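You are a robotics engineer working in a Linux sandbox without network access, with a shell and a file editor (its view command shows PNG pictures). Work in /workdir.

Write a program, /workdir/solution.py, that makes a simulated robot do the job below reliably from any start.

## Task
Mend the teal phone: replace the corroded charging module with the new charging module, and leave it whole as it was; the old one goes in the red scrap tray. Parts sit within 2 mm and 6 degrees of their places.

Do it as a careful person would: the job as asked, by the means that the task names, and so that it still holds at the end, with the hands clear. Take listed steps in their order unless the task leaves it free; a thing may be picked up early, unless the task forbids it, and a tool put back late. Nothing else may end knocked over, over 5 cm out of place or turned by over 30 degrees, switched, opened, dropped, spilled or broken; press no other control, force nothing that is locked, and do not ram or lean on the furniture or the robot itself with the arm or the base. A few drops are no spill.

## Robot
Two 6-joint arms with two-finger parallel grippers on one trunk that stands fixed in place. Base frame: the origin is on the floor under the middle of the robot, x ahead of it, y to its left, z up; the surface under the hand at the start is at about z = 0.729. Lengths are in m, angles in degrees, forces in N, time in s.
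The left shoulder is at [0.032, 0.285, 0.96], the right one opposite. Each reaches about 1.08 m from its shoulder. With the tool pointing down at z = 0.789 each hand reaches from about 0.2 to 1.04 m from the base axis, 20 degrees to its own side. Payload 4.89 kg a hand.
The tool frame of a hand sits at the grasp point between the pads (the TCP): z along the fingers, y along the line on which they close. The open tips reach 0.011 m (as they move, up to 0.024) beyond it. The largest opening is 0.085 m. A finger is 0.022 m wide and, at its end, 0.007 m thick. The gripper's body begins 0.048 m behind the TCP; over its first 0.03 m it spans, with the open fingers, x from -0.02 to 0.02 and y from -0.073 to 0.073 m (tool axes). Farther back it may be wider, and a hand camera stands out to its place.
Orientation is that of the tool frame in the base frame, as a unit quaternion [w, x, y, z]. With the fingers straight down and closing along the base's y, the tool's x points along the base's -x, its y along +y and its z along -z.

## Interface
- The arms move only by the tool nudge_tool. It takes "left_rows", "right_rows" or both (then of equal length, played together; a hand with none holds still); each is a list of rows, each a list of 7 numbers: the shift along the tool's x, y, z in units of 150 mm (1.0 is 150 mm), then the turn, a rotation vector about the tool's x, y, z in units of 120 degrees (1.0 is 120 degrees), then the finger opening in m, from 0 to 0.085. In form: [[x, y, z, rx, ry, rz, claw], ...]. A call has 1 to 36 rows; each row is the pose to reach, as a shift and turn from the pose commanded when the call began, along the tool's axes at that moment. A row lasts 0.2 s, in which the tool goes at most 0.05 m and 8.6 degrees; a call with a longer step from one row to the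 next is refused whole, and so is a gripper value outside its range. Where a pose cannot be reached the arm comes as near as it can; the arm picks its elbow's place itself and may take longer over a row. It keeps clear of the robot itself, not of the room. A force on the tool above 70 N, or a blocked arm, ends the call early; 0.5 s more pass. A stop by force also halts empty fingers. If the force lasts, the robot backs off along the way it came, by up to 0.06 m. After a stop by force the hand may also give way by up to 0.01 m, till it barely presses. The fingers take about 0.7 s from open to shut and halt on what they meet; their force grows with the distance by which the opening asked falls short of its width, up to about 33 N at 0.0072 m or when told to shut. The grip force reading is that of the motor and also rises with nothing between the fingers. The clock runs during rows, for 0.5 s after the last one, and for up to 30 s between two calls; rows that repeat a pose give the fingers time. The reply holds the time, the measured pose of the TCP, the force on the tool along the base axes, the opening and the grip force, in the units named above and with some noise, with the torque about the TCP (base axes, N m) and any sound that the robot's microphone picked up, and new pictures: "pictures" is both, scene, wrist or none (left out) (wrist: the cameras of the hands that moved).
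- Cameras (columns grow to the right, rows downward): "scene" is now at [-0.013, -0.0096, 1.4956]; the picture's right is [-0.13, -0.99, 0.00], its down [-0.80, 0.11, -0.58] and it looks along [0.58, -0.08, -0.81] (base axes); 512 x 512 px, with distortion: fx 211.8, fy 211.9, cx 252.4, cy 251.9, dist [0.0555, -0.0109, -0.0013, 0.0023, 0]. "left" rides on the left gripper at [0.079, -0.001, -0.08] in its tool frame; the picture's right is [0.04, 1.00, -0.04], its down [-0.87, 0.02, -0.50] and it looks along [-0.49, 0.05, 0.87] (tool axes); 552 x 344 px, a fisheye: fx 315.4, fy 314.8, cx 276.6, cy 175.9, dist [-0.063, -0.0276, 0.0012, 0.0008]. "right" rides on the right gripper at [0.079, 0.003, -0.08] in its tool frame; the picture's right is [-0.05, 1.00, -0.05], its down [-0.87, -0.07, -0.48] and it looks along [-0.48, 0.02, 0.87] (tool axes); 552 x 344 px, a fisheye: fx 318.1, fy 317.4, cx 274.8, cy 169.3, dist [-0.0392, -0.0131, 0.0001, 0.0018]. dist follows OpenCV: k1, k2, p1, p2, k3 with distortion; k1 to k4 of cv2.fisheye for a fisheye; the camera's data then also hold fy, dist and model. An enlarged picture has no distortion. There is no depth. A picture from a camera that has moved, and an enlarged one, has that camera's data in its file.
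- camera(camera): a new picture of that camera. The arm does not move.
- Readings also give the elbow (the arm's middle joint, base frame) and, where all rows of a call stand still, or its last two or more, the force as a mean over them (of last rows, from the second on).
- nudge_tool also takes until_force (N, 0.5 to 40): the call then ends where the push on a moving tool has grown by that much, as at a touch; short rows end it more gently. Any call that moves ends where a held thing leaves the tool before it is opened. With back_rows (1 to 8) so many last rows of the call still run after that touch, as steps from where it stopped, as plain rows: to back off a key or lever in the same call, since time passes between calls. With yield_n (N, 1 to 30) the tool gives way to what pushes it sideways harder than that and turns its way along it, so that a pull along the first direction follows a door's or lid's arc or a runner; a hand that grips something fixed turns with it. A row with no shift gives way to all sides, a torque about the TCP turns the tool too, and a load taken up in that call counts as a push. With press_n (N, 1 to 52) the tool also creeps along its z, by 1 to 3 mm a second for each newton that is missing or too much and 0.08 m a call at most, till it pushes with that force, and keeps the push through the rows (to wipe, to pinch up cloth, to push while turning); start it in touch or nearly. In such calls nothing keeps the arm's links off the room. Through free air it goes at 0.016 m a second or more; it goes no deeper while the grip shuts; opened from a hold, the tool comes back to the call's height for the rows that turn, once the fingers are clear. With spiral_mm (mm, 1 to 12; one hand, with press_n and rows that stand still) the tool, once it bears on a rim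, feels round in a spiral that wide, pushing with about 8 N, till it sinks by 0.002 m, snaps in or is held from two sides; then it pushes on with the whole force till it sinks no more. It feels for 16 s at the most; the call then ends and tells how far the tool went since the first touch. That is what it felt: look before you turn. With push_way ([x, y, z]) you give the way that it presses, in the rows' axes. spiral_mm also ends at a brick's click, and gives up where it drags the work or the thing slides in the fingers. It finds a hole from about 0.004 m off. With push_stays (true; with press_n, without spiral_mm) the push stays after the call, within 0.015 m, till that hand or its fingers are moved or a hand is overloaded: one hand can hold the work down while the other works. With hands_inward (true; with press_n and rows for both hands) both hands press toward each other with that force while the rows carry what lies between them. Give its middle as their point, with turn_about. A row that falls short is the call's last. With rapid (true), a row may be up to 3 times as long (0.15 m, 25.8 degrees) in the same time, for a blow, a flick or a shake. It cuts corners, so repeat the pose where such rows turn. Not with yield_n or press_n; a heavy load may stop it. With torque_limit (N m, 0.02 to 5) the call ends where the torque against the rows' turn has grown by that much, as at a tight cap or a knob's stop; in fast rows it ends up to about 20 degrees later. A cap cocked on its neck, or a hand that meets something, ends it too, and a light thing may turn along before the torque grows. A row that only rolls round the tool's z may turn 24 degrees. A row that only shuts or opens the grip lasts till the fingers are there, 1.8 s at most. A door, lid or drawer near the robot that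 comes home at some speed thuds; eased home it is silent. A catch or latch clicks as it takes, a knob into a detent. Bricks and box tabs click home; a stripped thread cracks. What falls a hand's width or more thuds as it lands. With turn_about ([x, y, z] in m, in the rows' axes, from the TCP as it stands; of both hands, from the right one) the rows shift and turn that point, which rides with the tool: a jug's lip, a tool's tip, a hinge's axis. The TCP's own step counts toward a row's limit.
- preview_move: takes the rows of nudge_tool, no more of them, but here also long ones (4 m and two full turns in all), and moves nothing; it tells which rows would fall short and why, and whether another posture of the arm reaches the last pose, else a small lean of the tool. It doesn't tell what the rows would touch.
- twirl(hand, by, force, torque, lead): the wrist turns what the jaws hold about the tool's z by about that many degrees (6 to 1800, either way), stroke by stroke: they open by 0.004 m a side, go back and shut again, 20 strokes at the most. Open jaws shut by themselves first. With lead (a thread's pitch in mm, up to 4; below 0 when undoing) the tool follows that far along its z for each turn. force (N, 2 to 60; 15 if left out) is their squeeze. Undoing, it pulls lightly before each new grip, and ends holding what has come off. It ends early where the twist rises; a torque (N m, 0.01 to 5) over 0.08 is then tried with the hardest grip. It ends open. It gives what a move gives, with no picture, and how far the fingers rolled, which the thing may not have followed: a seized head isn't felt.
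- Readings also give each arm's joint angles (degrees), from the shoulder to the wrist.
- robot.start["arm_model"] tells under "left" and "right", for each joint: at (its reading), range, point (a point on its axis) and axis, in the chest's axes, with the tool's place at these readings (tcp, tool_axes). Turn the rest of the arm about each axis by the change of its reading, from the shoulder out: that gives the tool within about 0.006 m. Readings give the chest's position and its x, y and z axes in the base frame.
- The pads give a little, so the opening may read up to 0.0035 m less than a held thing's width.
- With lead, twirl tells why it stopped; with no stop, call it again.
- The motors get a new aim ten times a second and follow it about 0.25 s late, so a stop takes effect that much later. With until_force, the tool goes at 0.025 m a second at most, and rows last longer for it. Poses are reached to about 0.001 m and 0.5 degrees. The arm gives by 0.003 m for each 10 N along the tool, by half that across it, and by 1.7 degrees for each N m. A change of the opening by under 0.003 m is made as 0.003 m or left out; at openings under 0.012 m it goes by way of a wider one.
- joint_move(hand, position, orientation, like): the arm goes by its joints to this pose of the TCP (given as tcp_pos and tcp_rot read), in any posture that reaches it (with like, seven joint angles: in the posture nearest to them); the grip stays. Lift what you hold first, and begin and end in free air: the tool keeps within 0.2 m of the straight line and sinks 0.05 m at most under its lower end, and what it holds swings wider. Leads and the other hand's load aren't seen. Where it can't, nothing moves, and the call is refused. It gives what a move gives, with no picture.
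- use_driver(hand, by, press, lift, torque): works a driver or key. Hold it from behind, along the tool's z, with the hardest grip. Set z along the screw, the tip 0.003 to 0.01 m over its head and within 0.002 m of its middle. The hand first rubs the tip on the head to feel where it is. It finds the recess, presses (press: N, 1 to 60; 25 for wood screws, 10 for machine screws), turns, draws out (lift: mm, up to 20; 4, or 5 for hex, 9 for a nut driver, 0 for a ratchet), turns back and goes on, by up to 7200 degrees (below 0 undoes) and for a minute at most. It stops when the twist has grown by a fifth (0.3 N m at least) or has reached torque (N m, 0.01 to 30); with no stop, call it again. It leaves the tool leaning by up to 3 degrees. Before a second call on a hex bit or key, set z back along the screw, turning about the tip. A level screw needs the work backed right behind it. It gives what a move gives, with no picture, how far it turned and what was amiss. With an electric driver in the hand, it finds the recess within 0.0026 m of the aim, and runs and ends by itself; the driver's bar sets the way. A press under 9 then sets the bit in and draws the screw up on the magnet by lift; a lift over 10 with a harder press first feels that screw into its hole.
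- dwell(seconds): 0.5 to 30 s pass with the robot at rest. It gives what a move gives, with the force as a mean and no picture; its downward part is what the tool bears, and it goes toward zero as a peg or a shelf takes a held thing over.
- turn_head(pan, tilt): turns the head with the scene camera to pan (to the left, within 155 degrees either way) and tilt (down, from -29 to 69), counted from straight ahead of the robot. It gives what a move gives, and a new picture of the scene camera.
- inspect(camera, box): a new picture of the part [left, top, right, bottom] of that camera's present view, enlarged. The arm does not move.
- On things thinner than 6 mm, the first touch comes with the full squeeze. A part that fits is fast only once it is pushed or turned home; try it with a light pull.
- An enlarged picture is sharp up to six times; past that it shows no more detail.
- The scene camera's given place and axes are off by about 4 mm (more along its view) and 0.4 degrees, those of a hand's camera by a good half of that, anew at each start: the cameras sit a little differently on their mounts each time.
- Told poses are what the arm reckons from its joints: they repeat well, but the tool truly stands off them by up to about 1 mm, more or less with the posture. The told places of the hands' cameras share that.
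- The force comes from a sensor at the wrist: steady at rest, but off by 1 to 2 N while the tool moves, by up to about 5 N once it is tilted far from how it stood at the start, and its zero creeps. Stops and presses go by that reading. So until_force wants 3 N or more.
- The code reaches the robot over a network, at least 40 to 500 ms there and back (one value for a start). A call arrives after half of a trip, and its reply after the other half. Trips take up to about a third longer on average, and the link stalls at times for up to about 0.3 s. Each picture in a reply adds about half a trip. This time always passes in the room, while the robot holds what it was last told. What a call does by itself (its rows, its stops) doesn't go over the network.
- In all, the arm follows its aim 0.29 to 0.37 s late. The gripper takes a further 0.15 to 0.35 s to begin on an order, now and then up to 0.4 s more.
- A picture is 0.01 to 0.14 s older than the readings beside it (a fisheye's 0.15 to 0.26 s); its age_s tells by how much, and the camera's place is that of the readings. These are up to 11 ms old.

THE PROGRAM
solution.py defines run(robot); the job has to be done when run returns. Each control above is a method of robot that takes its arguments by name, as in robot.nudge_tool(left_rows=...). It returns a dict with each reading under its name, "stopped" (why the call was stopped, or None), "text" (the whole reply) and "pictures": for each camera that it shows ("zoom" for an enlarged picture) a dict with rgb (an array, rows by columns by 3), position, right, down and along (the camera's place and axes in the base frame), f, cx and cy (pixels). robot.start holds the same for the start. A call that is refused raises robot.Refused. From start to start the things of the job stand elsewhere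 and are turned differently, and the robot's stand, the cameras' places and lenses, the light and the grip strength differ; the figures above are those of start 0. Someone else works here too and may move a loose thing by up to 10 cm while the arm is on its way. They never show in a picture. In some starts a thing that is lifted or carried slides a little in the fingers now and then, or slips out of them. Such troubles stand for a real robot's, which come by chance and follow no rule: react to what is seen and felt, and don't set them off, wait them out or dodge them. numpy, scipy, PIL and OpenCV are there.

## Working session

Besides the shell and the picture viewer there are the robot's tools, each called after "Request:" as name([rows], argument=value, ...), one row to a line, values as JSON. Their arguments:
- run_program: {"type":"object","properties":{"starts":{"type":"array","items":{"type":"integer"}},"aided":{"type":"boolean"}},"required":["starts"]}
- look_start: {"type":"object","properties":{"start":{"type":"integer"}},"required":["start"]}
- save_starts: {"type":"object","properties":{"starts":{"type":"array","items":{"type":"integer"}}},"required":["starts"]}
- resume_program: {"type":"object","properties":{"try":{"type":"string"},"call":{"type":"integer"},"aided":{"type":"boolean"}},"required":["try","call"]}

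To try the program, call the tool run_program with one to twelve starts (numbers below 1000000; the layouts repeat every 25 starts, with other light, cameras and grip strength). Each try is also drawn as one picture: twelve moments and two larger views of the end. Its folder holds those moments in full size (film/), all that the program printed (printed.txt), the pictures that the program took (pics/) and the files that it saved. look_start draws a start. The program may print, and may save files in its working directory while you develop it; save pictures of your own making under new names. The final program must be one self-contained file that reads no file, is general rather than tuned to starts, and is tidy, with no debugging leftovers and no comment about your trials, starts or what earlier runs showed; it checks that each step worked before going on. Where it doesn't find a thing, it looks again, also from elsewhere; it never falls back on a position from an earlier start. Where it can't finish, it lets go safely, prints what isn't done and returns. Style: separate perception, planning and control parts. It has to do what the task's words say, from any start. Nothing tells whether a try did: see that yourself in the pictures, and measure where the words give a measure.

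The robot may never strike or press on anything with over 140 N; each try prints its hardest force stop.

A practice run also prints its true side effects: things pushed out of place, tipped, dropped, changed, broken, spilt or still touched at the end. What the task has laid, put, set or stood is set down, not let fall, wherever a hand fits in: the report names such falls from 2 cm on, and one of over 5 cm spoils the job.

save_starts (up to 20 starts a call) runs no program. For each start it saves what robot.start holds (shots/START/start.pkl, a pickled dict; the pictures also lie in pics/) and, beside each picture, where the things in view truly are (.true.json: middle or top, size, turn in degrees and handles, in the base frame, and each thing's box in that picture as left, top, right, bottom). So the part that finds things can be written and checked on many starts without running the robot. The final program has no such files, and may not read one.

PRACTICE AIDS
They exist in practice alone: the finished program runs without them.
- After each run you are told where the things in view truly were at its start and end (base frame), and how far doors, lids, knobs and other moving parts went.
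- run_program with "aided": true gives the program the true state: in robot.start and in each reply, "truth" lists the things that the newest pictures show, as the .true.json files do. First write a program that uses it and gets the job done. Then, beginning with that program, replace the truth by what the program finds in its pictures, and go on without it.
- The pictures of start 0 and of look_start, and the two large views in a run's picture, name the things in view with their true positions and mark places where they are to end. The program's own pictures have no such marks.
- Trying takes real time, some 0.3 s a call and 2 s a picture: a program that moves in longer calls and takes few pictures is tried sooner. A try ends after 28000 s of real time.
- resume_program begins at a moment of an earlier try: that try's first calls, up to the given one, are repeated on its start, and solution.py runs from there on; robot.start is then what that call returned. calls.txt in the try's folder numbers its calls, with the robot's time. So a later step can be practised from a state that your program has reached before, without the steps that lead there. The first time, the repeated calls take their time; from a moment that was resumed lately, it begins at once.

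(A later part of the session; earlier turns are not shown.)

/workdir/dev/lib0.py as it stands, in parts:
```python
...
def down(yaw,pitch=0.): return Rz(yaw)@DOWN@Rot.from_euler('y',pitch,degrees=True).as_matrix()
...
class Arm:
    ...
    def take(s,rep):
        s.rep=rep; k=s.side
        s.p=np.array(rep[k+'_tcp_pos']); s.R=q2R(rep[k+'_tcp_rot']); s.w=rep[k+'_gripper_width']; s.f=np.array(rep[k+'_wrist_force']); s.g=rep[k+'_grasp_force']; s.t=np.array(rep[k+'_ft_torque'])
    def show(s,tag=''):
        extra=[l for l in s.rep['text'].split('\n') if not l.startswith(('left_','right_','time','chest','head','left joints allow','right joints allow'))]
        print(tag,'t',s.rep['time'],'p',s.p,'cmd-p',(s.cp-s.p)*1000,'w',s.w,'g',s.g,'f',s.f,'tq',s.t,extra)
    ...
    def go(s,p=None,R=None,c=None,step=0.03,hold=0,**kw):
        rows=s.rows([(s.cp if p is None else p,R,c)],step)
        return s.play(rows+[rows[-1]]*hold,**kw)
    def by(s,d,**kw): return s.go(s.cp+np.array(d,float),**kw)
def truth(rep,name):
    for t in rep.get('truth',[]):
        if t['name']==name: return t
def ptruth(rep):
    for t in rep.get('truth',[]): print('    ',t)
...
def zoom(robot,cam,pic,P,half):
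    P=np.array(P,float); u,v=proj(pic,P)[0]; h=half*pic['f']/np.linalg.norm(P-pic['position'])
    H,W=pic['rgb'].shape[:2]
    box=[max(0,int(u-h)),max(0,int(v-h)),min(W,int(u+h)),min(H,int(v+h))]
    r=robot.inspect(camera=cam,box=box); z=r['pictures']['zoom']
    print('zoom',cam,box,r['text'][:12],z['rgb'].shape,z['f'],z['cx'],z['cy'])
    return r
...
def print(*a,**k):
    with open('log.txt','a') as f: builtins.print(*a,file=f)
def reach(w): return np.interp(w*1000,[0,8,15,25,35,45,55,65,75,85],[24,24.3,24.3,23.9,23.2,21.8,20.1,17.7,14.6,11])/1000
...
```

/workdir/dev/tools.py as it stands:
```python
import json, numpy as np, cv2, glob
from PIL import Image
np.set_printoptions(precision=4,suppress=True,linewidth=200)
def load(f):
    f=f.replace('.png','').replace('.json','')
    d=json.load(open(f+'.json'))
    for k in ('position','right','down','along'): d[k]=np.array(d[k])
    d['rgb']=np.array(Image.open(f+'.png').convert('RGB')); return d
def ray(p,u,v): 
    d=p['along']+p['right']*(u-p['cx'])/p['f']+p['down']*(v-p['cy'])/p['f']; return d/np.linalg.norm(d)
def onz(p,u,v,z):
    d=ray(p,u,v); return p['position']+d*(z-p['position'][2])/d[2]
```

View /workdir/tmp/a.png

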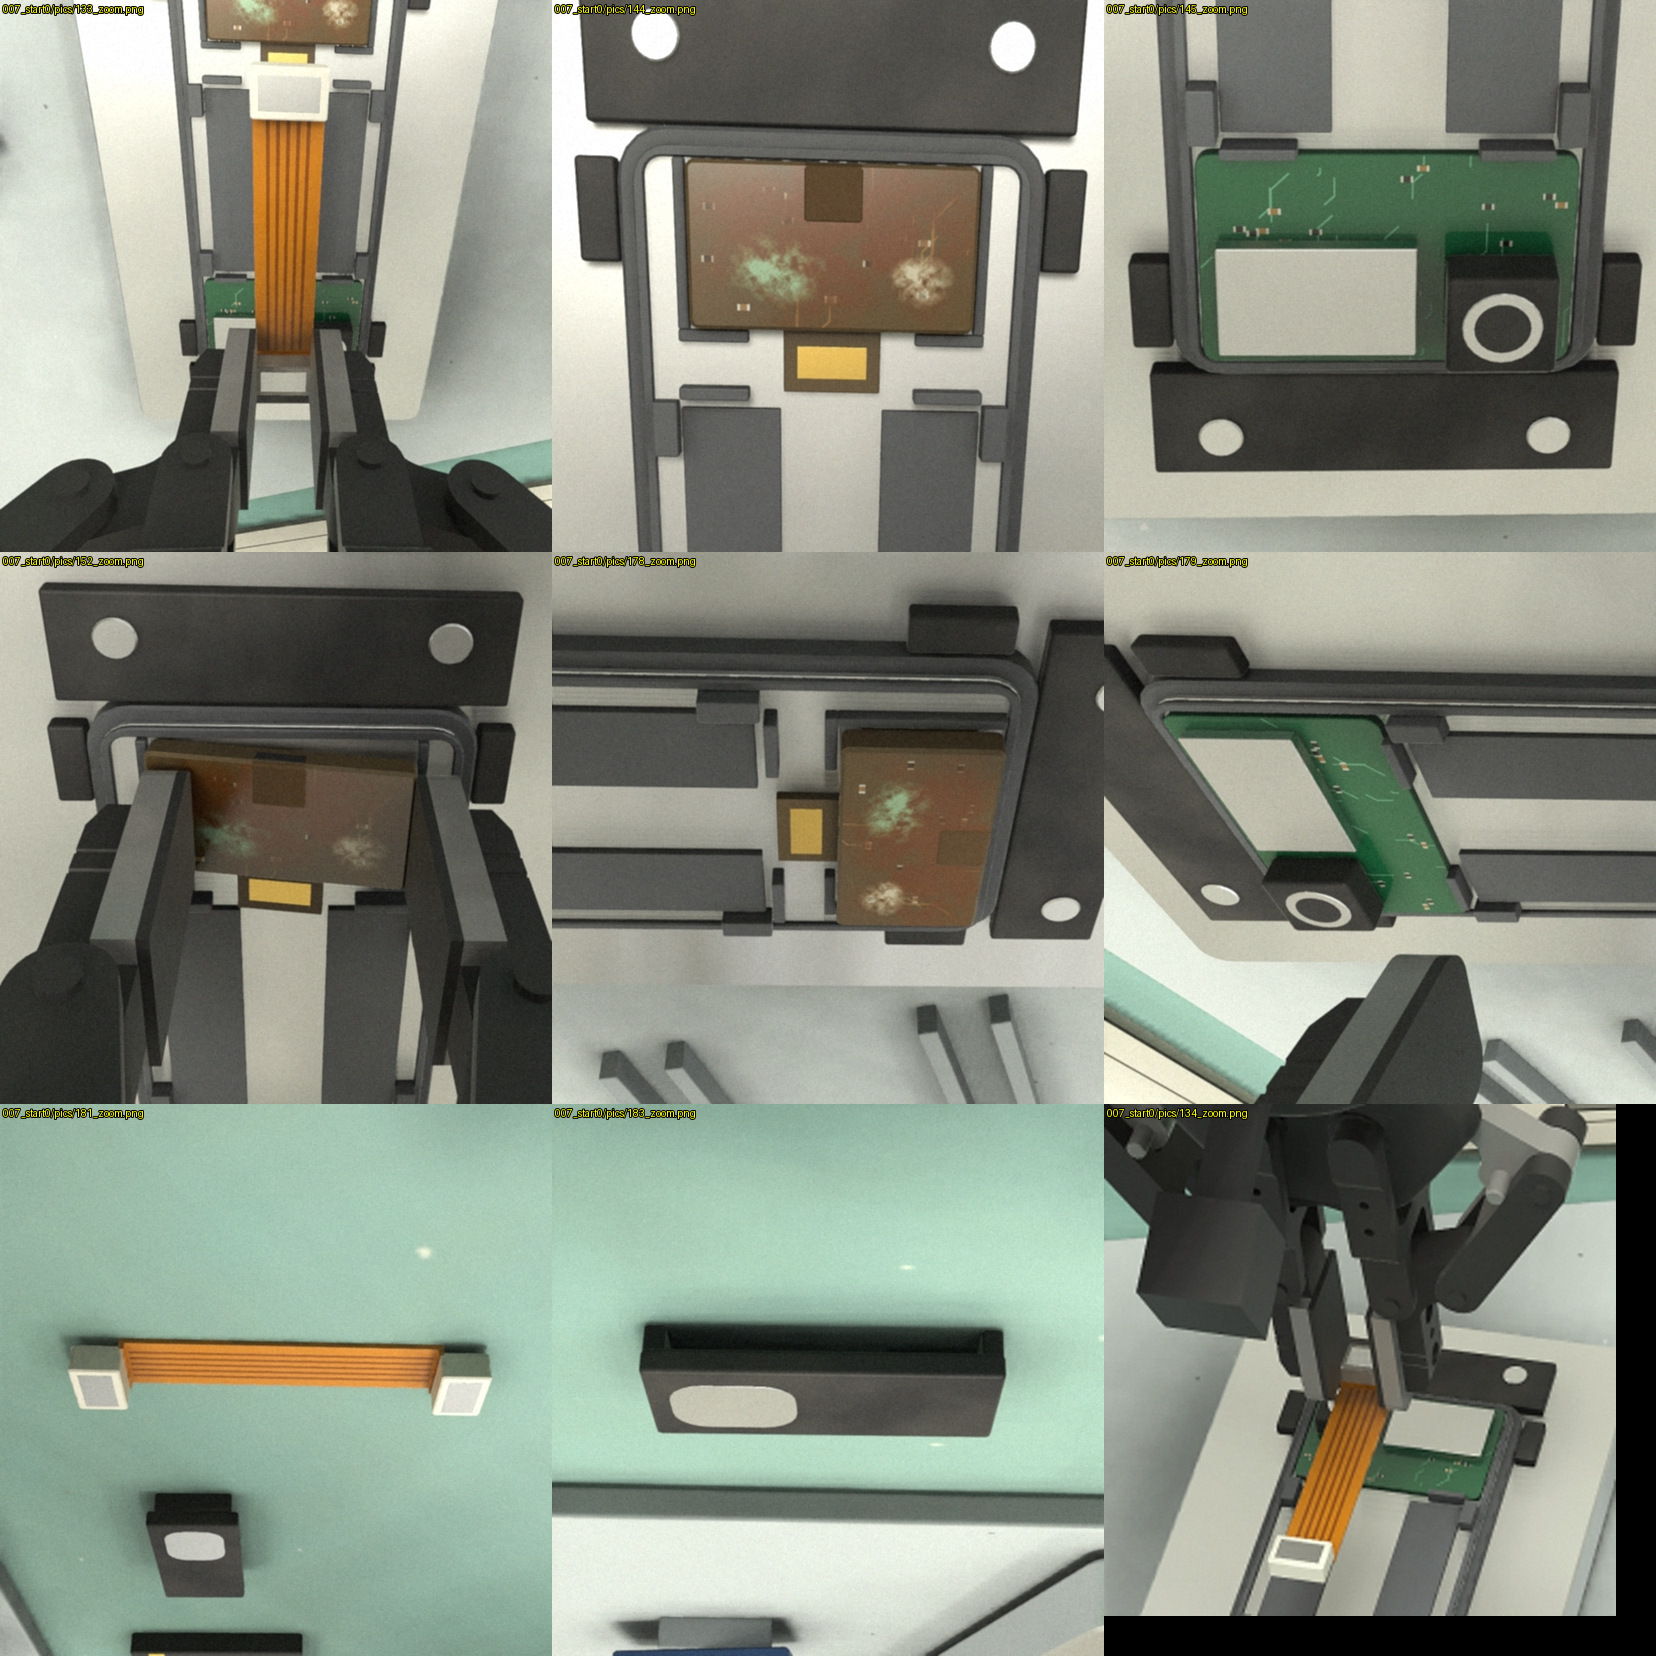

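```bash
cd /workdir; cat > dev/calib0.py <<'EOF'
import sys; sys.path.insert(0,'/workdir/dev')
from tools import *
from scipy.optimize import least_squares
from scipy.spatial.transform import Rotation as Rot
from scipy.ndimage import map_coordinates, gaussian_filter
import pickle
def Rz(d): return Rot.from_euler('z',d,degrees=True).as_matrix()
def axes(p):
    M=np.stack([p['right'],p['down'],p['along']],1); U,_,V=np.linalg.svd(M); return U@V
def project(p,P,cal=np.zeros(6)):
    R=axes(p); t=p['position']+R@cal[:3]; R=R@Rot.from_rotvec(cal[3:6]).as_matrix()
    Q=(np.atleast_2d(P)-t)@R
    return np.stack([p['f']*Q[...,0]/Q[...,2]+p['cx'],p['f']*Q[...,1]/Q[...,2]+p['cy']],-1)
if __name__=='__main__':
    files=[f for r in ('003','005','006','007') for f in sorted(glob.glob(f'/workdir/runs/{r}_start0/pics/*zoom.png'))]
    c=np.array([0.61,0.039,0.757]); R0=Rz(-18)
    obs=[]
    for f in files:
        p=load(f)
        if p['rgb'].shape[0]!=552 or p['f']<400: continue
        g=cv2.GaussianBlur(cv2.cvtColor(p['rgb'],cv2.COLOR_RGB2GRAY),(0,0),0.7).astype(float)
        for k,(a,b) in enumerate([(-1,-1),(-1,1),(1,-1),(1,1)]):
            P=c+R0@[a*0.0795,b*0.024,0]; uv=project(p,P)[0]; d=np.linalg.norm(P-p['position']); rad=0.003*p['f']/((P-p['position'])@p['along'])
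            if not(rad*2<uv[0]<552-rad*2 and rad*2<uv[1]<552-rad*2): continue
            n,lab,st,cen=cv2.connectedComponentsWithStats((g>115).astype(np.uint8))
            best=None
            for i in range(1,n):
                if np.linalg.norm(cen[i]-uv)<rad*2 and 0.5<st[i,4]/(np.pi*rad*rad)<1.5 and st[i,4]>0.72*st[i,2]*st[i,3]: best=i
            if best: obs.append((p,a,b,cen[best],f))
    print(len(obs))
    def res(x):
        r=[]
        for p,a,b,uv,f in obs:
            P=x[6:9]+Rz(x[9])@[a*x[10],b*x[11],0]
            r+=list((project(p,P,x[:6])[0]-uv+x[12])/p['f']*((P-p['position'])@p['along'])*1000)
        return np.array(r)
    x0=np.r_[np.zeros(6),c,-18,0.0795,0.024,0]
    s=least_squares(res,x0,loss='soft_l1',f_scale=0.1,x_scale=np.r_[[1e-3]*9,0.1,1e-3,1e-3,0.3])
    print(s.x*1000); r=res(s.x).reshape(-1,2)
    for o,q in zip(obs,r): print(o[4][14:],o[1],o[2],q.round(2))
    cov=np.linalg.inv(s.jac.T@s.jac)*0.07**2; print(np.sqrt(np.diag(cov))*1000)
    pickle.dump(s.x,open('/workdir/dev/cal0.pkl','wb'))
EOF
python3 dev/calib0.py | awk 'NR<=2 || NR%3==0 {print} END {print}'; python3 - <<'EOF'
import json
for s in range(10):
    t=json.load(open(f'/workdir/shots/{s}/pics/000_scene.true.json'))
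    print([x for x in t['things'] if x['name']=='charging module'])
EOF
```

```text
58
[     0.0672      0.5894     -1.0746     -1.3316      3.8534     -3.6719    610.0455     39.1436    757.1961 -17512.5985     80.5091     25.103    -178.2312]
003_start0/pics/002_zoom.png -1 -1 [-0.09 -0.14]
005_start0/pics/032_zoom.png -1 1 [ 0.21 -0.02]
005_start0/pics/033_zoom.png -1 -1 [ 0.3  -0.09]
005_start0/pics/035_zoom.png 1 1 [ 0.11 -0.05]
005_start0/pics/041_zoom.png -1 -1 [ 0.   -0.19]
006_start0/pics/043_zoom.png -1 1 [0.1  0.11]
006_start0/pics/072_zoom.png 1 -1 [-0.16 -0.04]
006_start0/pics/073_zoom.png -1 1 [-0.12 -0.03]
006_start0/pics/094_zoom.png 1 -1 [0.05 0.05]
006_start0/pics/104_zoom.png -1 1 [0.03 0.15]
006_start0/pics/105_zoom.png -1 -1 [0.08 0.02]
006_start0/pics/110_zoom.png 1 1 [-0.32 -0.01]
007_start0/pics/114_zoom.png -1 -1 [0.05 0.06]
007_start0/pics/143_zoom.png 1 1 [0.02 0.22]
007_start0/pics/145_zoom.png 1 -1 [-0.04  0.37]
007_start0/pics/152_zoom.png -1 1 [-0.61 -0.12]
007_start0/pics/163_zoom.png 1 -1 [-0.01 -0.04]
007_start0/pics/173_zoom.png 1 -1 [-0.09  0.03]
007_start0/pics/174_zoom.png -1 1 [-0.07  0.01]
007_start0/pics/178_zoom.png -1 1 [ 0.11 -0.  ]
[ 0.1287  0.1212  0.2047  0.4451  0.6155  0.5458  0.0551  0.0634  0.0743 34.5682  0.0741  0.0271 97.4893]
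[{'name': 'charging module', 'centre': [0.57, -0.068, 0.746], 'size': [0.042, 0.032, 0.004], 'yaw': -83.0, 'tilt': 0, 'foot_top_z': [0.744, 0.749], 'box': [243, 241, 253, 247]}]
[{'name': 'charging module', 'centre': [0.6, -0.148, 0.752], 'size': [0.041, 0.032, 0.004], 'yaw': -95.0, 'tilt': 0, 'foot_top_z': [0.75, 0.754], 'box': [258, 223, 268, 229]}]
[{'name': 'charging module', 'centre': [0.6, -0.086, 0.741], 'size': [0.042, 0.032, 0.004], 'yaw': -86.0, 'tilt': 0, 'foot_top_z': [0.738, 0.743], 'box': [252, 242, 262, 248]}]
[{'name': 'charging module', 'centre': [0.639, -0.098, 0.756], 'size': [0.039, 0.03, 0.004], 'yaw': -115.0, 'tilt': 0, 'foot_top_z': [0.754, 0.758], 'box': [264, 232, 275, 240]}]
[{'name': 'charging module', 'centre': [0.564, -0.101, 0.753], 'size': [0.04, 0.031, 0.004], 'yaw': -92.0, 'tilt': 0, 'foot_top_z': [0.751, 0.755], 'box': [275, 268, 287, 275]}]
[{'name': 'charging module', 'centre': [0.664, -0.222, 0.738], 'size': [0.04, 0.031, 0.004], 'yaw': 105.0, 'tilt': 0, 'foot_top_z': [0.736, 0.74], 'box': [298, 294, 306, 300]}]
[{'name': 'charging module', 'centre': [0.607, -0.09, 0.743], 'size': [0.043, 0.033, 0.005], 'yaw': -102.0, 'tilt': 0, 'foot_top_z': [0.741, 0.746], 'box': [269, 209, 281, 217]}]
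[{'name': 'charging module', 'centre': [0.589, -0.144, 0.741], 'size': [0.041, 0.032, 0.004], 'yaw': -93.0, 'tilt': 0, 'foot_top_z': [0.739, 0.744], 'box': [248, 246, 259, 254]}]
[{'name': 'charging module', 'centre': [0.599, -0.167, 0.741], 'size': [0.041, 0.032, 0.004], 'yaw': -89.0, 'tilt': 0, 'foot_top_z': [0.739, 0.743], 'box': [247, 223, 259, 231]}]
[{'name': 'charging module', 'centre': [0.621, -0.042, 0.743], 'size': [0.041, 0.031, 0.004], 'yaw': -75.0, 'tilt': 0, 'foot_top_z': [0.741, 0.745], 'box': [248, 237, 257, 244]}]
```

```bash
cd /workdir; cat > dev/geo.py <<'EOF'
import sys; sys.path.insert(0,'/workdir/dev')
from calib0 import *
X=pickle.load(open('/workdir/dev/cal0.pkl','rb'))
def toW(P): return X[6:9]+(np.asarray(P)/1000)@Rz(X[9]).T
def pic(r,n): return load(glob.glob(f'/workdir/runs/{r:03d}_*/pics/{n:03d}_zoom.png')[0])
def sample(p,P,img=None,f=toW):
    uv=project(p,f(P.reshape(-1,3)),X[:6])+X[12]
    img=p['rgb'].astype(np.float32) if img is None else img
    return np.stack([map_coordinates(img[...,c],[uv[:,1],uv[:,0]],order=1,cval=np.nan) for c in range(img.shape[2])],-1).reshape(*P.shape[:-1],-1)
def grid(im,xs,ys,step=1,lab=5):
    im=np.ascontiguousarray(np.nan_to_num(im).clip(0,255).astype(np.uint8)); ov=im.copy()
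    for v in np.arange(np.ceil(min(xs)/step)*step,max(xs),step):
        i=int(round((v-xs[0])/(xs[1]-xs[0]))); big=abs(v%lab)<1e-6
        cv2.line(ov,(i,0),(i,im.shape[0] if big else 8),(0,255,255),1)
    for v in np.arange(np.ceil(min(ys)/step)*step,max(ys),step):
        i=int(round((v-ys[0])/(ys[1]-ys[0]))); big=abs(v%lab)<1e-6
        cv2.line(ov,(0,i),(im.shape[1] if big else 8,i),(0,255,255),1)
    im=cv2.addWeighted(im,0.6,ov,0.4,0)
    for v in np.arange(np.ceil(min(xs)/lab)*lab,max(xs),lab): cv2.putText(im,'%d'%v,(int((v-xs[0])/(xs[1]-xs[0]))+2,20),0,0.4,(255,60,60),1)
    for v in np.arange(np.ceil(min(ys)/lab)*lab,max(ys),lab): cv2.putText(im,'%d'%v,(10,int((v-ys[0])/(ys[1]-ys[0]))-2),0,0.4,(255,60,60),1)
    return im
def ortho(p,xr,yr,z,res=0.1,f=toW):
    xs=np.arange(*xr,res); ys=np.arange(yr[1],yr[0],-res); A,B=np.meshgrid(xs,ys)
    return grid(sample(p,np.stack([A,B,A*0+z],-1),f=f),xs,ys)
def tomo(ps,axis,ur,avg,zr=(-6,14),res=0.04,f=toW):
    us=np.arange(*ur,res); zs=np.arange(zr[1],zr[0],-res); U,Z=np.meshgrid(us,zs); tot=np.zeros(U.shape+(3,))
    cols=[(1,0,0),(0,1,0),(0,0.2,1),(0.6,0.6,0),(0.6,0,0.6),(0,0.6,0.6)]
    for p,col in zip(ps,cols):
        img=np.log(p['rgb'].astype(np.float32)+15); acc=0
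        for w in np.linspace(*avg,8):
            P=np.stack([U,U*0+w,Z] if axis==0 else [U*0+w,U,Z],-1); acc=acc+sample(p,P,img,f)/8
        g=np.linalg.norm(gaussian_filter(np.nan_to_num(np.gradient(acc,axis=1)),(0,1.5,0)),axis=2)/res
        tot+=np.tanh(g*0.9)[...,None]*np.array(col)*255
    return grid(tot,us,zs,1,2)
def save(ims,out='/workdir/tmp/a.png'):
    w=max(i.shape[1] for i in ims)
    Image.fromarray(np.vstack([np.pad(i,((0,4),(0,w-i.shape[1]),(0,0)),constant_values=255) for i in ims])).save(out)
EOF
python3 - <<'EOF'
import sys; sys.path.insert(0,'/workdir/dev')
from geo import *
a=tomo([pic(6,105),pic(6,109),pic(6,112)],1,(-36,-4),(-56,-46),zr=(-5,9),res=0.025)
b=tomo([pic(6,105),pic(7,144),pic(6,112)],0,(-72,-40),(12,18),zr=(-5,9),res=0.025)
c=tomo([pic(6,105),pic(7,144),pic(6,112)],0,(-50,-18),(12,18),zr=(-5,9),res=0.025)
save([a,b,c])
EOF
```

```text
(no output)
```

View /workdir/tmp/a.png

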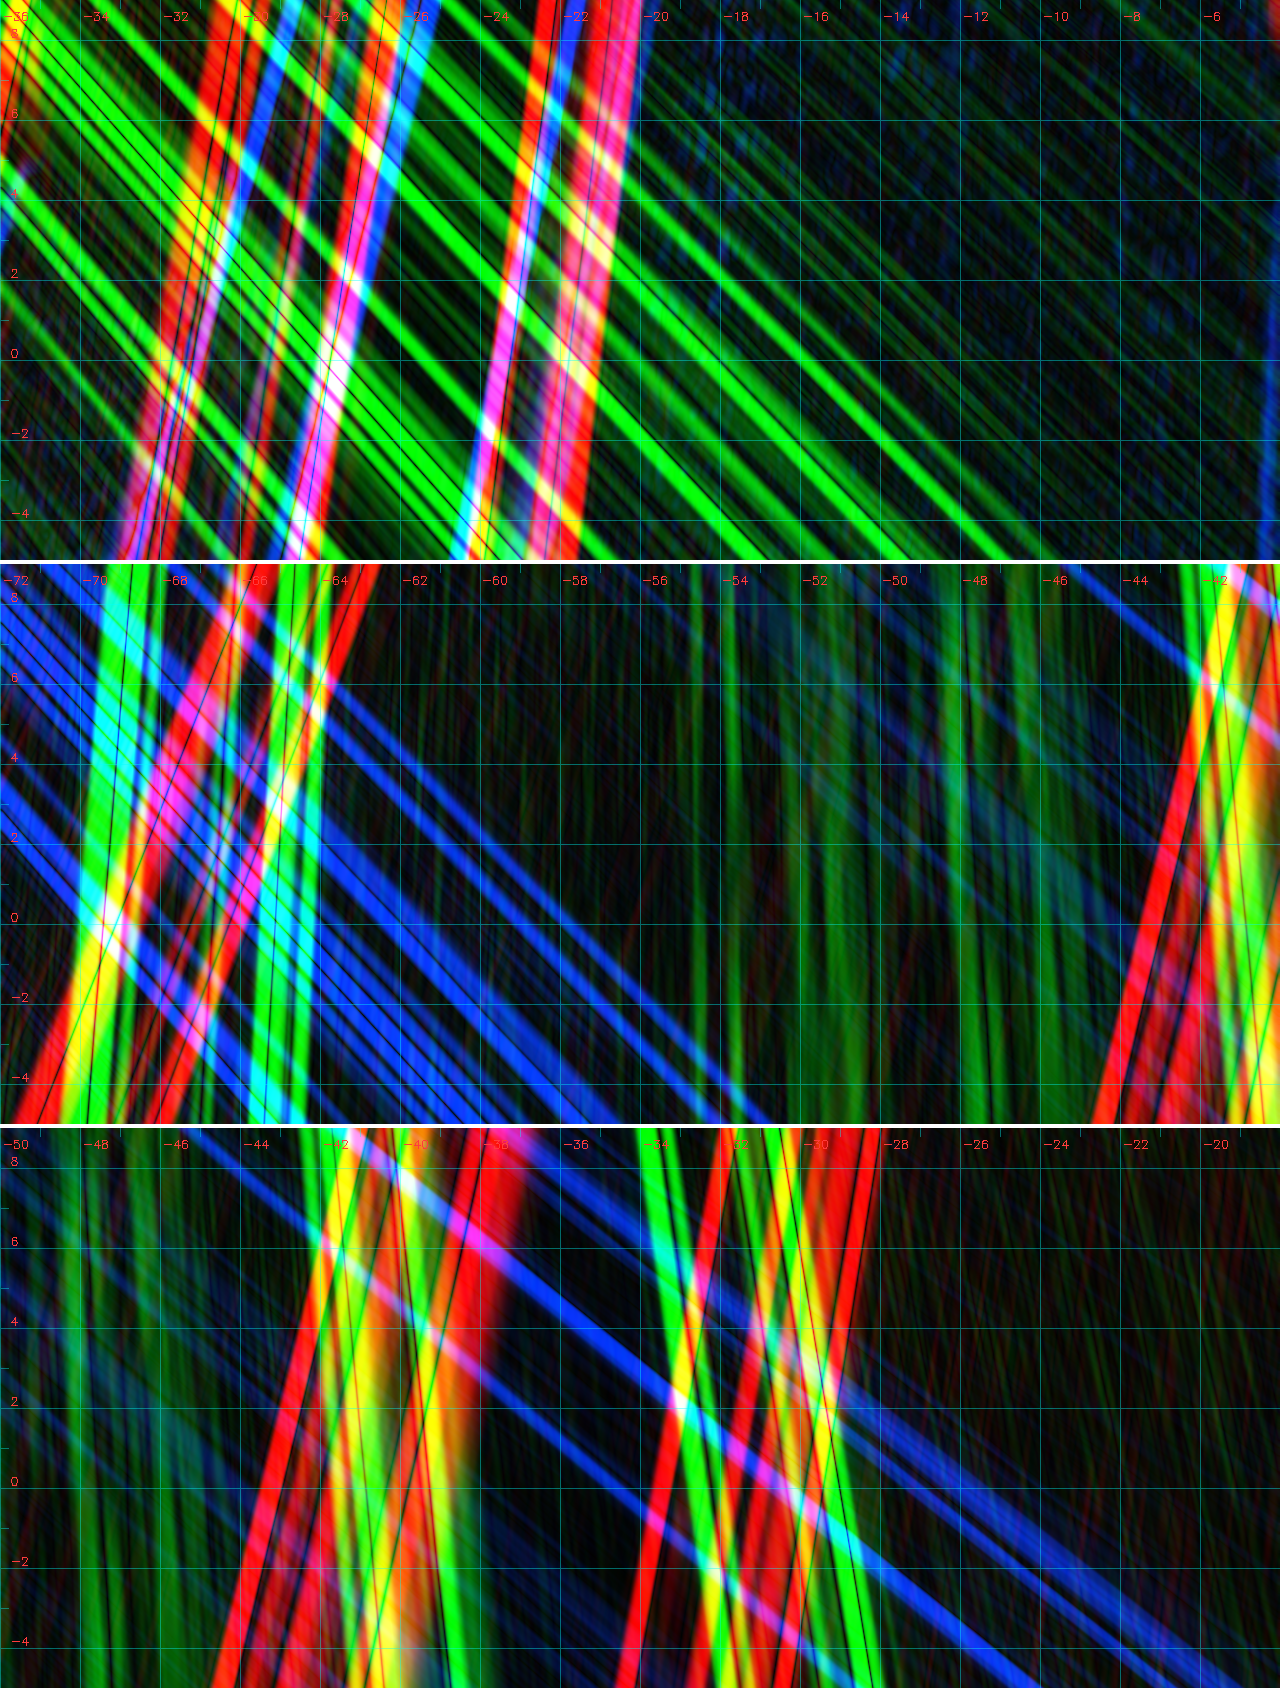

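```bash
cd /workdir; grep -n "" runs/007_start0/calls.txt | sed -n 112,122p; cat >> dev/lib0.py <<'EOF'
def precise(A,p,R=None,tol=0.00015,n=6):
    p=np.array(p,float)
    A.go(p,R,hold=1,step=0.01)
    for i in range(n):
        e=p-A.p
        print('    precise',e*1000, np.degrees(Rot.from_matrix(A.cR@A.R.T).as_rotvec()))
        if np.abs(e).max()<tol: break
        A.go(A.cp+e,hold=1)
EOF
cat > dev/e6.py <<'EOF'
def run(robot):
    L=Arm(robot,'left'); Rr=Arm(robot,'right')
    c=np.array([0.61005,0.03914,0.7572]); yaw=-17.51
    ex=Rz(yaw)[:,0]; ey=Rz(yaw)[:,1]; ez=np.array([0,0,1.])
    name='corroded charging module'; wd=0.042
    q=c+ex*-0.0528
    L.go([q[0],q[1],0.83],down(yaw),wd+0.007,hold=2)
    for i in range(6): L.go(hold=1); L.show('still')
    L.go([q[0],q[1],0.79],step=0.02)
    g=q+ez*(0.0042+reach(wd))
    precise(L,g,tol=0)
    L.go(c=wd-0.008,hold=2,pictures='wrist'); L.show('grip'); pic=L.rep['pictures']['left']
    g=L.p.copy()
    zoom(robot,'left',pic,q,0.04)
    for i in range(6):
        L.by([0,0,0.0015],hold=1); L.show('pull')
    for d in ([0,0],[0.5,0],[-0.5,0],[0,0.5],[1,0],[-1,0],[0,1],[1.5,0],[0,-1.5]):
        o=(ex*d[0]+ey*d[1])/1000
        L.go(g+o+ez*0.006,hold=1); print('offset',d)
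        L.go(g+o-ez*0.002,step=0.001,until_force=4); L.show('  touch'); print('    rel',Rz(yaw).T@(L.p-g)*1000)
        if d==[0,0]:
            for i in range(6):
                L.by([0,0,-0.0015],hold=1); L.show('  push')
            for i in range(5):
                L.by([0,0,0.003],hold=1); L.show('  pull')
        L.by([0,0,0.006],hold=1,step=0.002); L.show('  up')
    L.by([0,0,0.03],hold=1,pictures='both'); pic=L.rep['pictures']['left']; r=zoom(robot,'left',pic,L.p-[0,0,0.02],0.05); print(truth(r,name))
EOF
cat dev/lib0.py dev/e6.py > solution.py
```

```text
112:112 145.9 s nudge_tool
113:113 147.4 s nudge_tool
114:114 150.3 s nudge_tool
115:115 150.4 s inspect
116:116 150.6 s inspect
117:117 150.7 s inspect
118:118 152.4 s nudge_tool
119:119 153.5 s nudge_tool
120:120 157.6 s nudge_tool
121:121 158.7 s nudge_tool
122:122 160.3 s nudge_tool
```

Request:
resume_program(try="007_start0", call=117, aided=true)

```text
start 0: the program ran to its end; ended at 231 s after 63 calls; force stops 0; side effects: none; picture: runs/008_start0/film.png
truly, at the start (base frame, m): phone body middle [0.61, 0.039, 0.76], turned -108.0 degrees; charging module middle [0.57, -0.068, 0.746], turned -83.0 degrees; teal back cover middle [0.61, 0.039, 0.764], turned -108.0 degrees; scrap top [0.636, -0.201, 0.741], turned 148.0 degrees; red scrap tray middle [0.636, -0.201, 0.747], turned 148.0 degrees; phone holder middle [0.61, 0.039, 0.747], turned -108.0 degrees; port repair parts board middle [0.63, 0.058, 0.736], turned -91.0 degrees; port repair leaflet middle [0.898, 0.04, 0.862], turned -94.0 degrees
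truly, at the end (base frame, m): phone body middle [0.61, 0.039, 0.76], turned -108.0 degrees; charging module middle [0.57, -0.068, 0.746], turned -83.0 degrees; link strip middle [0.41, -0.13, 0.733], turned -90.0 degrees; speaker box middle [0.43, -0.041, 0.733], turned -90.0 degrees; flat battery middle [0.43, 0.07, 0.733], turned -90.0 degrees; teal back cover middle [0.421, 0.199, 0.739], turned -108.0 degrees; corroded charging module middle [0.564, 0.053, 0.762], turned -106.0 degrees; scrap top [0.637, -0.201, 0.741], turned 148.0 degrees; phone holder middle [0.61, 0.039, 0.747], turned -108.0 degrees; port repair parts board middle [0.63, 0.058, 0.736], turned -91.0 degrees; red scrap tray middle [0.637, -0.201, 0.747], turned 148.0 degrees; port repair leaflet middle [0.898, 0.04, 0.862], turned -94.0 degrees
```

```bash
cd /workdir; D=$(ls -d runs/* | tail -1); ls $D/pics/ | grep png | tr '\n' ' '; cut -c1-160 $D/log.txt | grep -v '^zoom\|^view'
```

```text
147_zoom.png 165_left.png 166_zoom.png 217_left.png 217_scene.png 218_zoom.png still t 153.5 p [0.5596 0.0549 0.8303] cmd-p [ 0.0965  0.1261 -0.3   ] w 0.0492 g 0.0 f [ 0.2 -0.8 -0.5] tq [0.11 0.02 0.  ] []
still t 154.6 p [0.5596 0.0549 0.8303] cmd-p [ 0.0965  0.1261 -0.3   ] w 0.0492 g 0.1 f [ 0.  -0.6 -0.6] tq [0.09 0.   0.  ] []
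still t 155.7 p [0.5596 0.0549 0.8303] cmd-p [ 0.0965  0.1261 -0.3   ] w 0.0492 g 0.0 f [ 0.1 -0.2 -0.7] tq [ 0.05 -0.01  0.  ] []
still t 156.8 p [0.5596 0.0549 0.8303] cmd-p [ 0.0965  0.1261 -0.3   ] w 0.0492 g 0.1 f [ 0.  -0.7 -0.8] tq [ 0.11 -0.01  0.  ] []
still t 157.9 p [0.5596 0.0549 0.8303] cmd-p [ 0.0965  0.1261 -0.3   ] w 0.0492 g 0.0 f [ 0.  -0.8 -0.6] tq [0.11 0.   0.  ] []
still t 159.0 p [0.5596 0.0549 0.8303] cmd-p [ 0.0965  0.1261 -0.3   ] w 0.0492 g 0.0 f [ 0.1 -0.6 -0.5] tq [0.1 0.  0. ] []
    precise [-0.0035  0.0261 -0.08  ] [ 0.0959 -0.1308 -0.131 ]
    precise [-0.1035  0.1261 -0.18  ] [ 0.1133 -0.0175 -0.131 ]
    precise [-0.0035  0.0261 -0.18  ] [ 0.1133 -0.0175 -0.131 ]
    precise [-0.0035  0.4261  0.62  ] [ 0.0959 -0.1308 -0.131 ]
    precise [-0.3035 -0.8739 -0.38  ] [ 0.1133 -0.0175 -0.131 ]
    precise [-0.1035  0.4261 -0.18  ] [ 0.0959 -0.1308 -0.131 ]
grip t 170.4 p [0.5597 0.0548 0.7831] cmd-p [-0.5244  0.3824  0.14  ] w 0.0416 g 31.7 f [0.3 0.  0.4] tq [0.04 0.04 0.  ] []
pull t 171.7 p [0.5597 0.0548 0.7832] cmd-p [-0.5244  0.3824  1.54  ] w 0.042 g 31.1 f [ 0.5 -0.5 -2.8] tq [0.07 0.01 0.  ] []
pull t 172.8 p [0.5598 0.0548 0.7832] cmd-p [-0.6244  0.3824  3.04  ] w 0.042 g 31.0 f [ 0.7 -0.7 -9. ] tq [0.05 0.01 0.07] []
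pull t 173.9 p [0.5597 0.0549 0.7833] cmd-p [-0.5244  0.2824  4.44  ] w 0.042 g 31.4 f [ -0.2  -0.4 -12.1] tq [ 0.   -0.01  0.14] []
pull t 175.0 p [0.5596 0.0542 0.7894] cmd-p [-0.4244  0.9824 -0.16  ] w 0.042 g 30.6 f [ 0.  -0.4 -0.2] tq [ 0.05  0.01 -0.01] ['heard: pop']
pull t 176.1 p [0.5595 0.0545 0.7904] cmd-p [-0.3244  0.6824  0.34  ] w 0.042 g 30.8 f [ 0.6 -0.7 -0.4] tq [ 0.09  0.1  -0.01] []
pull t 177.2 p [0.5598 0.0554 0.7922] cmd-p [-0.6244 -0.2176  0.04  ] w 0.042 g 30.9 f [ 0.2 -0.3 -0.4] tq [ 0.04  0.03 -0.01] []
offset [0, 0]
  touch t 180.4 p [0.5599 0.0553 0.7844] cmd-p [0. 0. 0.] w 0.042 g 31.2 f [ 0.3 -0.7  0.6] tq [0.08 0.03 0.  ] ["stopped in row 8 (left hand): the force on the
    rel [0.0403 0.537  1.3   ]
  push t 181.5 p [0.5599 0.0553 0.7844] cmd-p [ 0.   0.  -1.5] w 0.042 g 31.1 f [-0.1 -0.7  2.8] tq [0.09 0.01 0.  ] []
  push t 182.6 p [0.5602 0.0551 0.7843] cmd-p [-0.3  0.2 -2.9] w 0.042 g 31.2 f [-0.9 -0.5  7.6] tq [ 0.1  -0.02  0.  ] []
  push t 183.7 p [0.5602 0.055  0.7842] cmd-p [-0.3  0.3 -4.3] w 0.042 g 31.0 f [-2.4  0.3  9.9] tq [ 0.14 -0.01  0.05] []
  push t 184.8 p [0.5603 0.055  0.7842] cmd-p [-0.4  0.3 -5.8] w 0.042 g 31.0 f [-3.4  1.  14.8] tq [0.16 0.04 0.09] []
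  push t 185.9 p [0.5603 0.0549 0.7841] cmd-p [-0.4  0.4 -7.2] w 0.042 g 31.3 f [-4.1  1.7 17.1] tq [0.13 0.05 0.1 ] []
  push t 187.0 p [0.56   0.0547 0.7832] cmd-p [-0.1  0.6 -7.8] w 0.042 g 30.9 f [-6.   2.4 20.4] tq [0.14 0.06 0.06] ['heard: snap']
  pull t 188.1 p [0.56   0.0547 0.7832] cmd-p [-0.1  0.6 -4.8] w 0.042 g 30.7 f [-3.2  1.1 13.2] tq [0.11 0.   0.1 ] []
  pull t 189.2 p [0.5601 0.0547 0.7832] cmd-p [-0.2  0.6 -1.8] w 0.042 g 31.0 f [-1.3 -0.2  6.1] tq [ 0.13 -0.03  0.1 ] []
  pull t 190.3 p [0.5601 0.0547 0.7833] cmd-p [-0.2  0.6  1.1] w 0.042 g 31.1 f [-0.3 -1.  -1.8] tq [ 0.1 -0.1  0.1] []
  pull t 191.4 p [0.56   0.0547 0.7833] cmd-p [-0.1  0.6  4.1] w 0.042 g 31.2 f [  0.1  -1.1 -11. ] tq [ 0.07 -0.1   0.03] []
  pull t 192.5 p [0.5601 0.0547 0.7907] cmd-p [-0.2  0.6 -0.3] w 0.042 g 31.3 f [ 0.  -0.2 -0.6] tq [ 0.01 -0.01 -0.01] ['heard: pop']
  up t 194.2 p [0.56   0.0548 0.796 ] cmd-p [-0.1  0.5  0.4] w 0.042 g 30.9 f [-0.1 -0.7 -0.6] tq [ 0.1   0.   -0.01] []
offset [0.5, 0]
  touch t 197.6 p [0.56   0.0545 0.7847] cmd-p [0. 0. 0.] w 0.042 g 31.0 f [ 0.  -0.5  0.5] tq [ 0.12 -0.03  0.01] ["stopped in row 9 (left hand): the force on 
    rel [ 0.3764 -0.1958  1.6   ]
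  up t 198.8 p [0.5604 0.0541 0.7898] cmd-p [0. 0. 0.] w 0.0308 g 0.1 f [ 0.  -0.3  0. ] tq [ 0.05  0.01 -0.01] ['stopped in row 4 (left hand): the held thing l
offset [-0.5, 0]
  touch t 201.4 p [0.5596 0.0556 0.7875] cmd-p [0. 0. 0.] w 0.034 g 0.1 f [ 0.4 -0.4  0.7] tq [0.06 0.07 0.  ] ["stopped in row 5 (left hand): the force on the 
    rel [-0.3361  0.7328  4.4   ]
  up t 203.1 p [0.5595 0.055  0.7933] cmd-p [0.1 0.6 0.2] w 0.034 g 0.0 f [ 0.5 -0.6 -0.6] tq [ 0.08  0.07 -0.01] []
offset [0, 0.5]
  touch t 205.8 p [0.5595 0.055  0.7875] cmd-p [0. 0. 0.] w 0.034 g 0.0 f [0.1 0.3 0.6] tq [-0.05  0.04  0.  ] ["stopped in row 5 (left hand): the force on the 
    rel [-0.2509  0.1306  4.4   ]
  up t 207.4 p [0.5594 0.055  0.7931] cmd-p [0.1 0.  0.4] w 0.034 g 0.0 f [ 0.1 -0.9 -0.6] tq [ 0.13  0.   -0.01] []
offset [1, 0]
  touch t 210.2 p [0.5605 0.0537 0.7873] cmd-p [0. 0. 0.] w 0.034 g 0.0 f [ 0.3 -0.6  0.7] tq [0.08 0.05 0.01] ["stopped in row 6 (left hand): the force on the 
    rel [ 1.0939 -0.8083  4.2   ]
  up t 211.9 p [0.5607 0.0546 0.7932] cmd-p [-0.2 -0.9  0.1] w 0.034 g 0.1 f [ 0.5 -1.  -0.2] tq [ 0.13  0.09 -0.01] []
offset [-1, 0]
  touch t 214.8 p [0.5591 0.0559 0.7875] cmd-p [0. 0. 0.] w 0.034 g 0.1 f [ 0.1 -0.8  0.6] tq [ 0.13  0.02 -0.01] ["stopped in row 6 (left hand): the force on t
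    rel [-0.9032  0.8685  4.4   ]
  up t 216.5 p [0.5589 0.0558 0.7934] cmd-p [0.2 0.1 0.1] w 0.034 g 0.1 f [ 0.1 -0.7 -1. ] tq [ 0.1   0.   -0.01] []
offset [0, 1]
  touch t 219.3 p [0.5599 0.0555 0.7876] cmd-p [0. 0. 0.] w 0.034 g 0.0 f [-0.2 -1.   0.5] tq [ 0.13 -0.03  0.  ] ["stopped in row 6 (left hand): the force on t
    rel [-0.0199  0.7277  4.5   ]
  up t 221.0 p [0.5599 0.0554 0.7934] cmd-p [0.  0.1 0.2] w 0.034 g 0.1 f [-0.2 -0.9 -0.8] tq [ 0.12 -0.02 -0.02] []
offset [1.5, 0]
  touch t 223.7 p [0.561  0.0545 0.7875] cmd-p [0. 0. 0.] w 0.034 g 0.1 f [-0.7 -0.7  1.1] tq [ 0.1 -0.1  0. ] ["stopped in row 5 (left hand): the force on the 
    rel [1.33  0.105 4.4  ]
  up t 225.4 p [0.5608 0.0545 0.7933] cmd-p [0.2 0.  0.2] w 0.034 g 0.0 f [ 0.2 -0.5 -0.3] tq [ 0.07  0.02 -0.01] []
offset [0, -1.5]
  touch t 228.0 p [0.5595 0.0528 0.7873] cmd-p [0. 0. 0.] w 0.034 g 0.1 f [ 0.1 -0.9  0.5] tq [0.14 0.02 0.01] ["stopped in row 4 (left hand): the force on the 
    rel [ 0.411  -1.9675  4.2   ]
  up t 229.7 p [0.5595 0.0527 0.7934] cmd-p [ 0.   0.1 -0.1] w 0.034 g 0.1 f [ 0.4 -0.3 -0.2] tq [0.04 0.06 0.  ] []
{'name': 'corroded charging module', 'centre': [0.564, 0.053, 0.762], 'size': [0.042, 0.032, 0.004], 'yaw': -106.0, 'tilt': 0, 'foot_top_z': [0.76, 0.764]}
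```

```bash
cd /workdir; grep " 177.2 s" runs/008_start0/calls.txt; cat > dev/e7.py <<'EOF'
def run(robot):
    L=Arm(robot,'left'); Rr=Arm(robot,'right'); L.claw=0.034
    c=np.array([0.61005,0.03914,0.7572]); yaw=-17.51
    ex=Rz(yaw)[:,0]; ey=Rz(yaw)[:,1]; ez=np.array([0,0,1.])
    g=np.array([0.5597,0.0548,0.7831])
    a=Rr.cp.copy()
    for d in ([0,0,-0.01],[0,0,0],[0,0,-0.01],[0,0,0],[0,0,0.01],[0,0,0],[0.01,0,0],[0,0,0],[-0.01,0,0],[0,0,0],[0,0.01,0],[0,0,0],[0,-0.01,0],[0,0,0]):
        Rr.go(a+d,hold=1); print(d,(Rr.p-a)*1000)
    for ax in range(3):
        for i in range(1,13):
            d=np.zeros(3); d[ax]=i*0.00015; Rr.go(a+d,hold=1); print(d*1000,(Rr.p-a)*1000)
    for d in ([0,0],[0.5,0],[-0.5,0],[0,0.5],[1,0],[-1,0],[0,1],[1.5,0],[0,-1.5]):
        o=(ex*d[0]+ey*d[1])/1000
        L.go(g+o+ez*0.006,hold=1); print('offset',d,Rz(yaw).T@(L.p-g)*1000)
        L.go(g+o-ez*0.000,step=0.001,hold=2); print('    rel',Rz(yaw).T@(L.p-g)*1000,Rz(yaw).T@L.f,L.w,L.rep['stopped'])
        L.by([0,0,0.006],hold=1,step=0.002)
    L.by([0,0,0.03],hold=1,pictures='both'); pic=L.rep['pictures']['left']; r=zoom(robot,'left',pic,L.p-[0,0,0.02],0.05); ptruth(r)
EOF
cat dev/lib0.py dev/e7.py > solution.py
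```

```text
140 177.2 s nudge_tool
```

Request:
resume_program(try="008_start0", call=140, aided=true)

```text
start 0: the program ran to its end; ended at 281 s after 79 calls; force stops 0; side effects: none; picture: runs/009_start0/film.png
truly, at the start (base frame, m): phone body middle [0.61, 0.039, 0.76], turned -108.0 degrees; charging module middle [0.57, -0.068, 0.746], turned -83.0 degrees; teal back cover middle [0.61, 0.039, 0.764], turned -108.0 degrees; scrap top [0.636, -0.201, 0.741], turned 148.0 degrees; red scrap tray middle [0.636, -0.201, 0.747], turned 148.0 degrees; phone holder middle [0.61, 0.039, 0.747], turned -108.0 degrees; port repair parts board middle [0.63, 0.058, 0.736], turned -91.0 degrees; port repair leaflet middle [0.898, 0.04, 0.862], turned -94.0 degrees
truly, at the end (base frame, m): phone body middle [0.61, 0.039, 0.76], turned -108.0 degrees; charging module middle [0.57, -0.068, 0.746], turned -83.0 degrees; link strip middle [0.41, -0.13, 0.733], turned -90.0 degrees; speaker box middle [0.43, -0.041, 0.733], turned -90.0 degrees; flat battery middle [0.43, 0.07, 0.733], turned -90.0 degrees; teal back cover middle [0.421, 0.199, 0.739], turned -108.0 degrees; corroded charging module middle [0.565, 0.056, 0.762], turned -107.0 degrees; scrap top [0.637, -0.201, 0.741], turned 148.0 degrees; phone holder middle [0.61, 0.039, 0.747], turned -108.0 degrees; port repair parts board middle [0.63, 0.058, 0.736], turned -91.0 degrees; red scrap tray middle [0.637, -0.201, 0.747], turned 148.0 degrees; port repair leaflet middle [0.898, 0.04, 0.862], turned -94.0 degrees
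```

```bash
cd /workdir; D=$(ls -d runs/* | tail -1); ls $D/pics/ | grep png | tr '\n' ' '; cut -c1-160 $D/log.txt | grep -v '^zoom\|^view\|name'
```

```text
261_left.png 261_scene.png 262_zoom.png [0, 0, -0.01] [  0.2  -0.1 -10.1]
[0, 0, 0] [ 0.  -0.1  0.3]
[0, 0, -0.01] [ 0.2  0.1 -9.9]
[0, 0, 0] [0.1 0.1 0.2]
[0, 0, 0.01] [0.2 0.  9.7]
[0, 0, 0] [0.1 0.  0.1]
[0.01, 0, 0] [ 9.7 -0.1  0.3]
[0, 0, 0] [0.3 0.1 0.5]
[-0.01, 0, 0] [-9.2  0.1  0.1]
[0, 0, 0] [ 0.3 -0.1  0.1]
[0, 0.01, 0] [-0.2 10.3  0.3]
[0, 0, 0] [ 0.2 -0.1  0.3]
[0, -0.01, 0] [ -0.1 -10.2   0.3]
[0, 0, 0] [ 0.3 -0.5  0.3]
[0.15 0.   0.  ] [ 0.2 -0.6  0.4]
[0.3 0.  0. ] [ 0.2 -0.6  0.4]
[0.45 0.   0.  ] [ 0.2 -0.6  0.4]
[0.6 0.  0. ] [ 0.2 -0.6  0.4]
[0.75 0.   0.  ] [ 0.2 -0.6  0.4]
[0.9 0.  0. ] [ 0.2 -0.6  0.4]
[1.05 0.   0.  ] [1.  0.1 0. ]
[1.2 0.  0. ] [0.9 0.1 0. ]
[1.35 0.   0.  ] [0.9 0.1 0. ]
[1.5 0.  0. ] [1.  0.1 0. ]
[1.65 0.   0.  ] [1.7 0.3 0.3]
[1.8 0.  0. ] [1.7 0.3 0.3]
[0.   0.15 0.  ] [-0.1  0.1  0.2]
[0.  0.3 0. ] [0.  0.1 0.2]
[0.   0.45 0.  ] [0.  0.1 0.2]
[0.  0.6 0. ] [0.  0.1 0.2]
[0.   0.75 0.  ] [0.  0.1 0.2]
[0.  0.9 0. ] [0.  0.1 0.2]
[0.   1.05 0.  ] [0.2 1.5 0.1]
[0.  1.2 0. ] [0.2 1.5 0.1]
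[0.   1.35 0.  ] [0.2 1.5 0.1]
[0.  1.5 0. ] [0.2 1.4 0.1]
[0.   1.65 0.  ] [0.2 1.4 0.1]
[0.  1.8 0. ] [0.2 1.4 0.1]
[0.   0.   0.15] [0.  0.6 0.3]
[0.  0.  0.3] [0.  0.6 0.3]
[0.   0.   0.45] [0.1 0.6 0.3]
[0.  0.  0.6] [0.1 0.6 0.3]
[0.   0.   0.75] [0.1 0.5 1.2]
[0.  0.  0.9] [0.1 0.5 1.2]
[0.   0.   1.05] [0.1 0.5 1.2]
[0.  0.  1.2] [0.1 0.5 1.2]
[0.   0.   1.35] [0.1 0.5 1.2]
[0.  0.  1.5] [0.1 0.5 1.2]
[0.   0.   1.65] [ 0.  -0.4  2.3]
[0.  0.  1.8] [ 0.  -0.4  2.2]
offset [0, 0] [0.0352 0.2208 6.2   ]
    rel [-0.1856  0.256   4.6   ] [-2.3791 -0.436  11.8   ] 0.0344 None
offset [0.5, 0] [0.7328 0.3361 6.    ]
    rel [1.1444 0.361  4.8   ] [-3.0364 -0.0142 11.5   ] 0.0344 None
offset [-0.5, 0] [0.1907 0.0602 6.3   ]
    rel [-0.6023 -0.0852  4.7   ] [-2.5295  0.0408 11.3   ] 0.0344 None
offset [0, 0.5] [0.3514 0.2157 6.1   ]
    rel [0.4768 0.1504 4.5   ] [-2.3842 -0.7522 10.8   ] 0.0344 None
offset [1, 0] [0.3815 0.1203 6.    ]
    rel [1.4305 0.4513 4.4   ] [-2.8207 -0.3656 11.    ] 0.0344 None
offset [-1, 0] [-0.5069 -0.0551  6.1   ]
    rel [-0.6273  0.3264  4.7   ] [-2.7202 -0.0193 11.4   ] 0.0344 None
offset [0, 1] [0.0806 1.074  6.1   ]
    rel [0.432  1.2897 4.7   ] [-2.7503  0.076  11.    ] 0.0344 None
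offset [1.5, 0] [1.5611 0.7022 6.1   ]
    rel [1.7166 0.5416 4.5   ] [-2.8758  0.1413 11.2   ] 0.0344 None
offset [0, -1.5] [-0.432  -1.2897  5.8   ]
    rel [-0.3667 -1.1643  4.6   ] [-3.2873  0.1163 10.8   ] 0.0344 None
```

```bash
cd /workdir; cat > dev/e8.py <<'EOF'
def run(robot):
    L=Arm(robot,'left'); Rr=Arm(robot,'right'); L.claw=0.034
    pic=robot.camera(camera='left')['pictures']['left']
    for i in range(12):
        r=zoom(robot,'left',pic,L.p-[0,0,0.022],0.03); print(truth(r,'corroded charging module'))
        L.take(robot.dwell(seconds=4)); L.show()
EOF
cat dev/lib0.py dev/e8.py > solution.py
```

```text
(no output)
```

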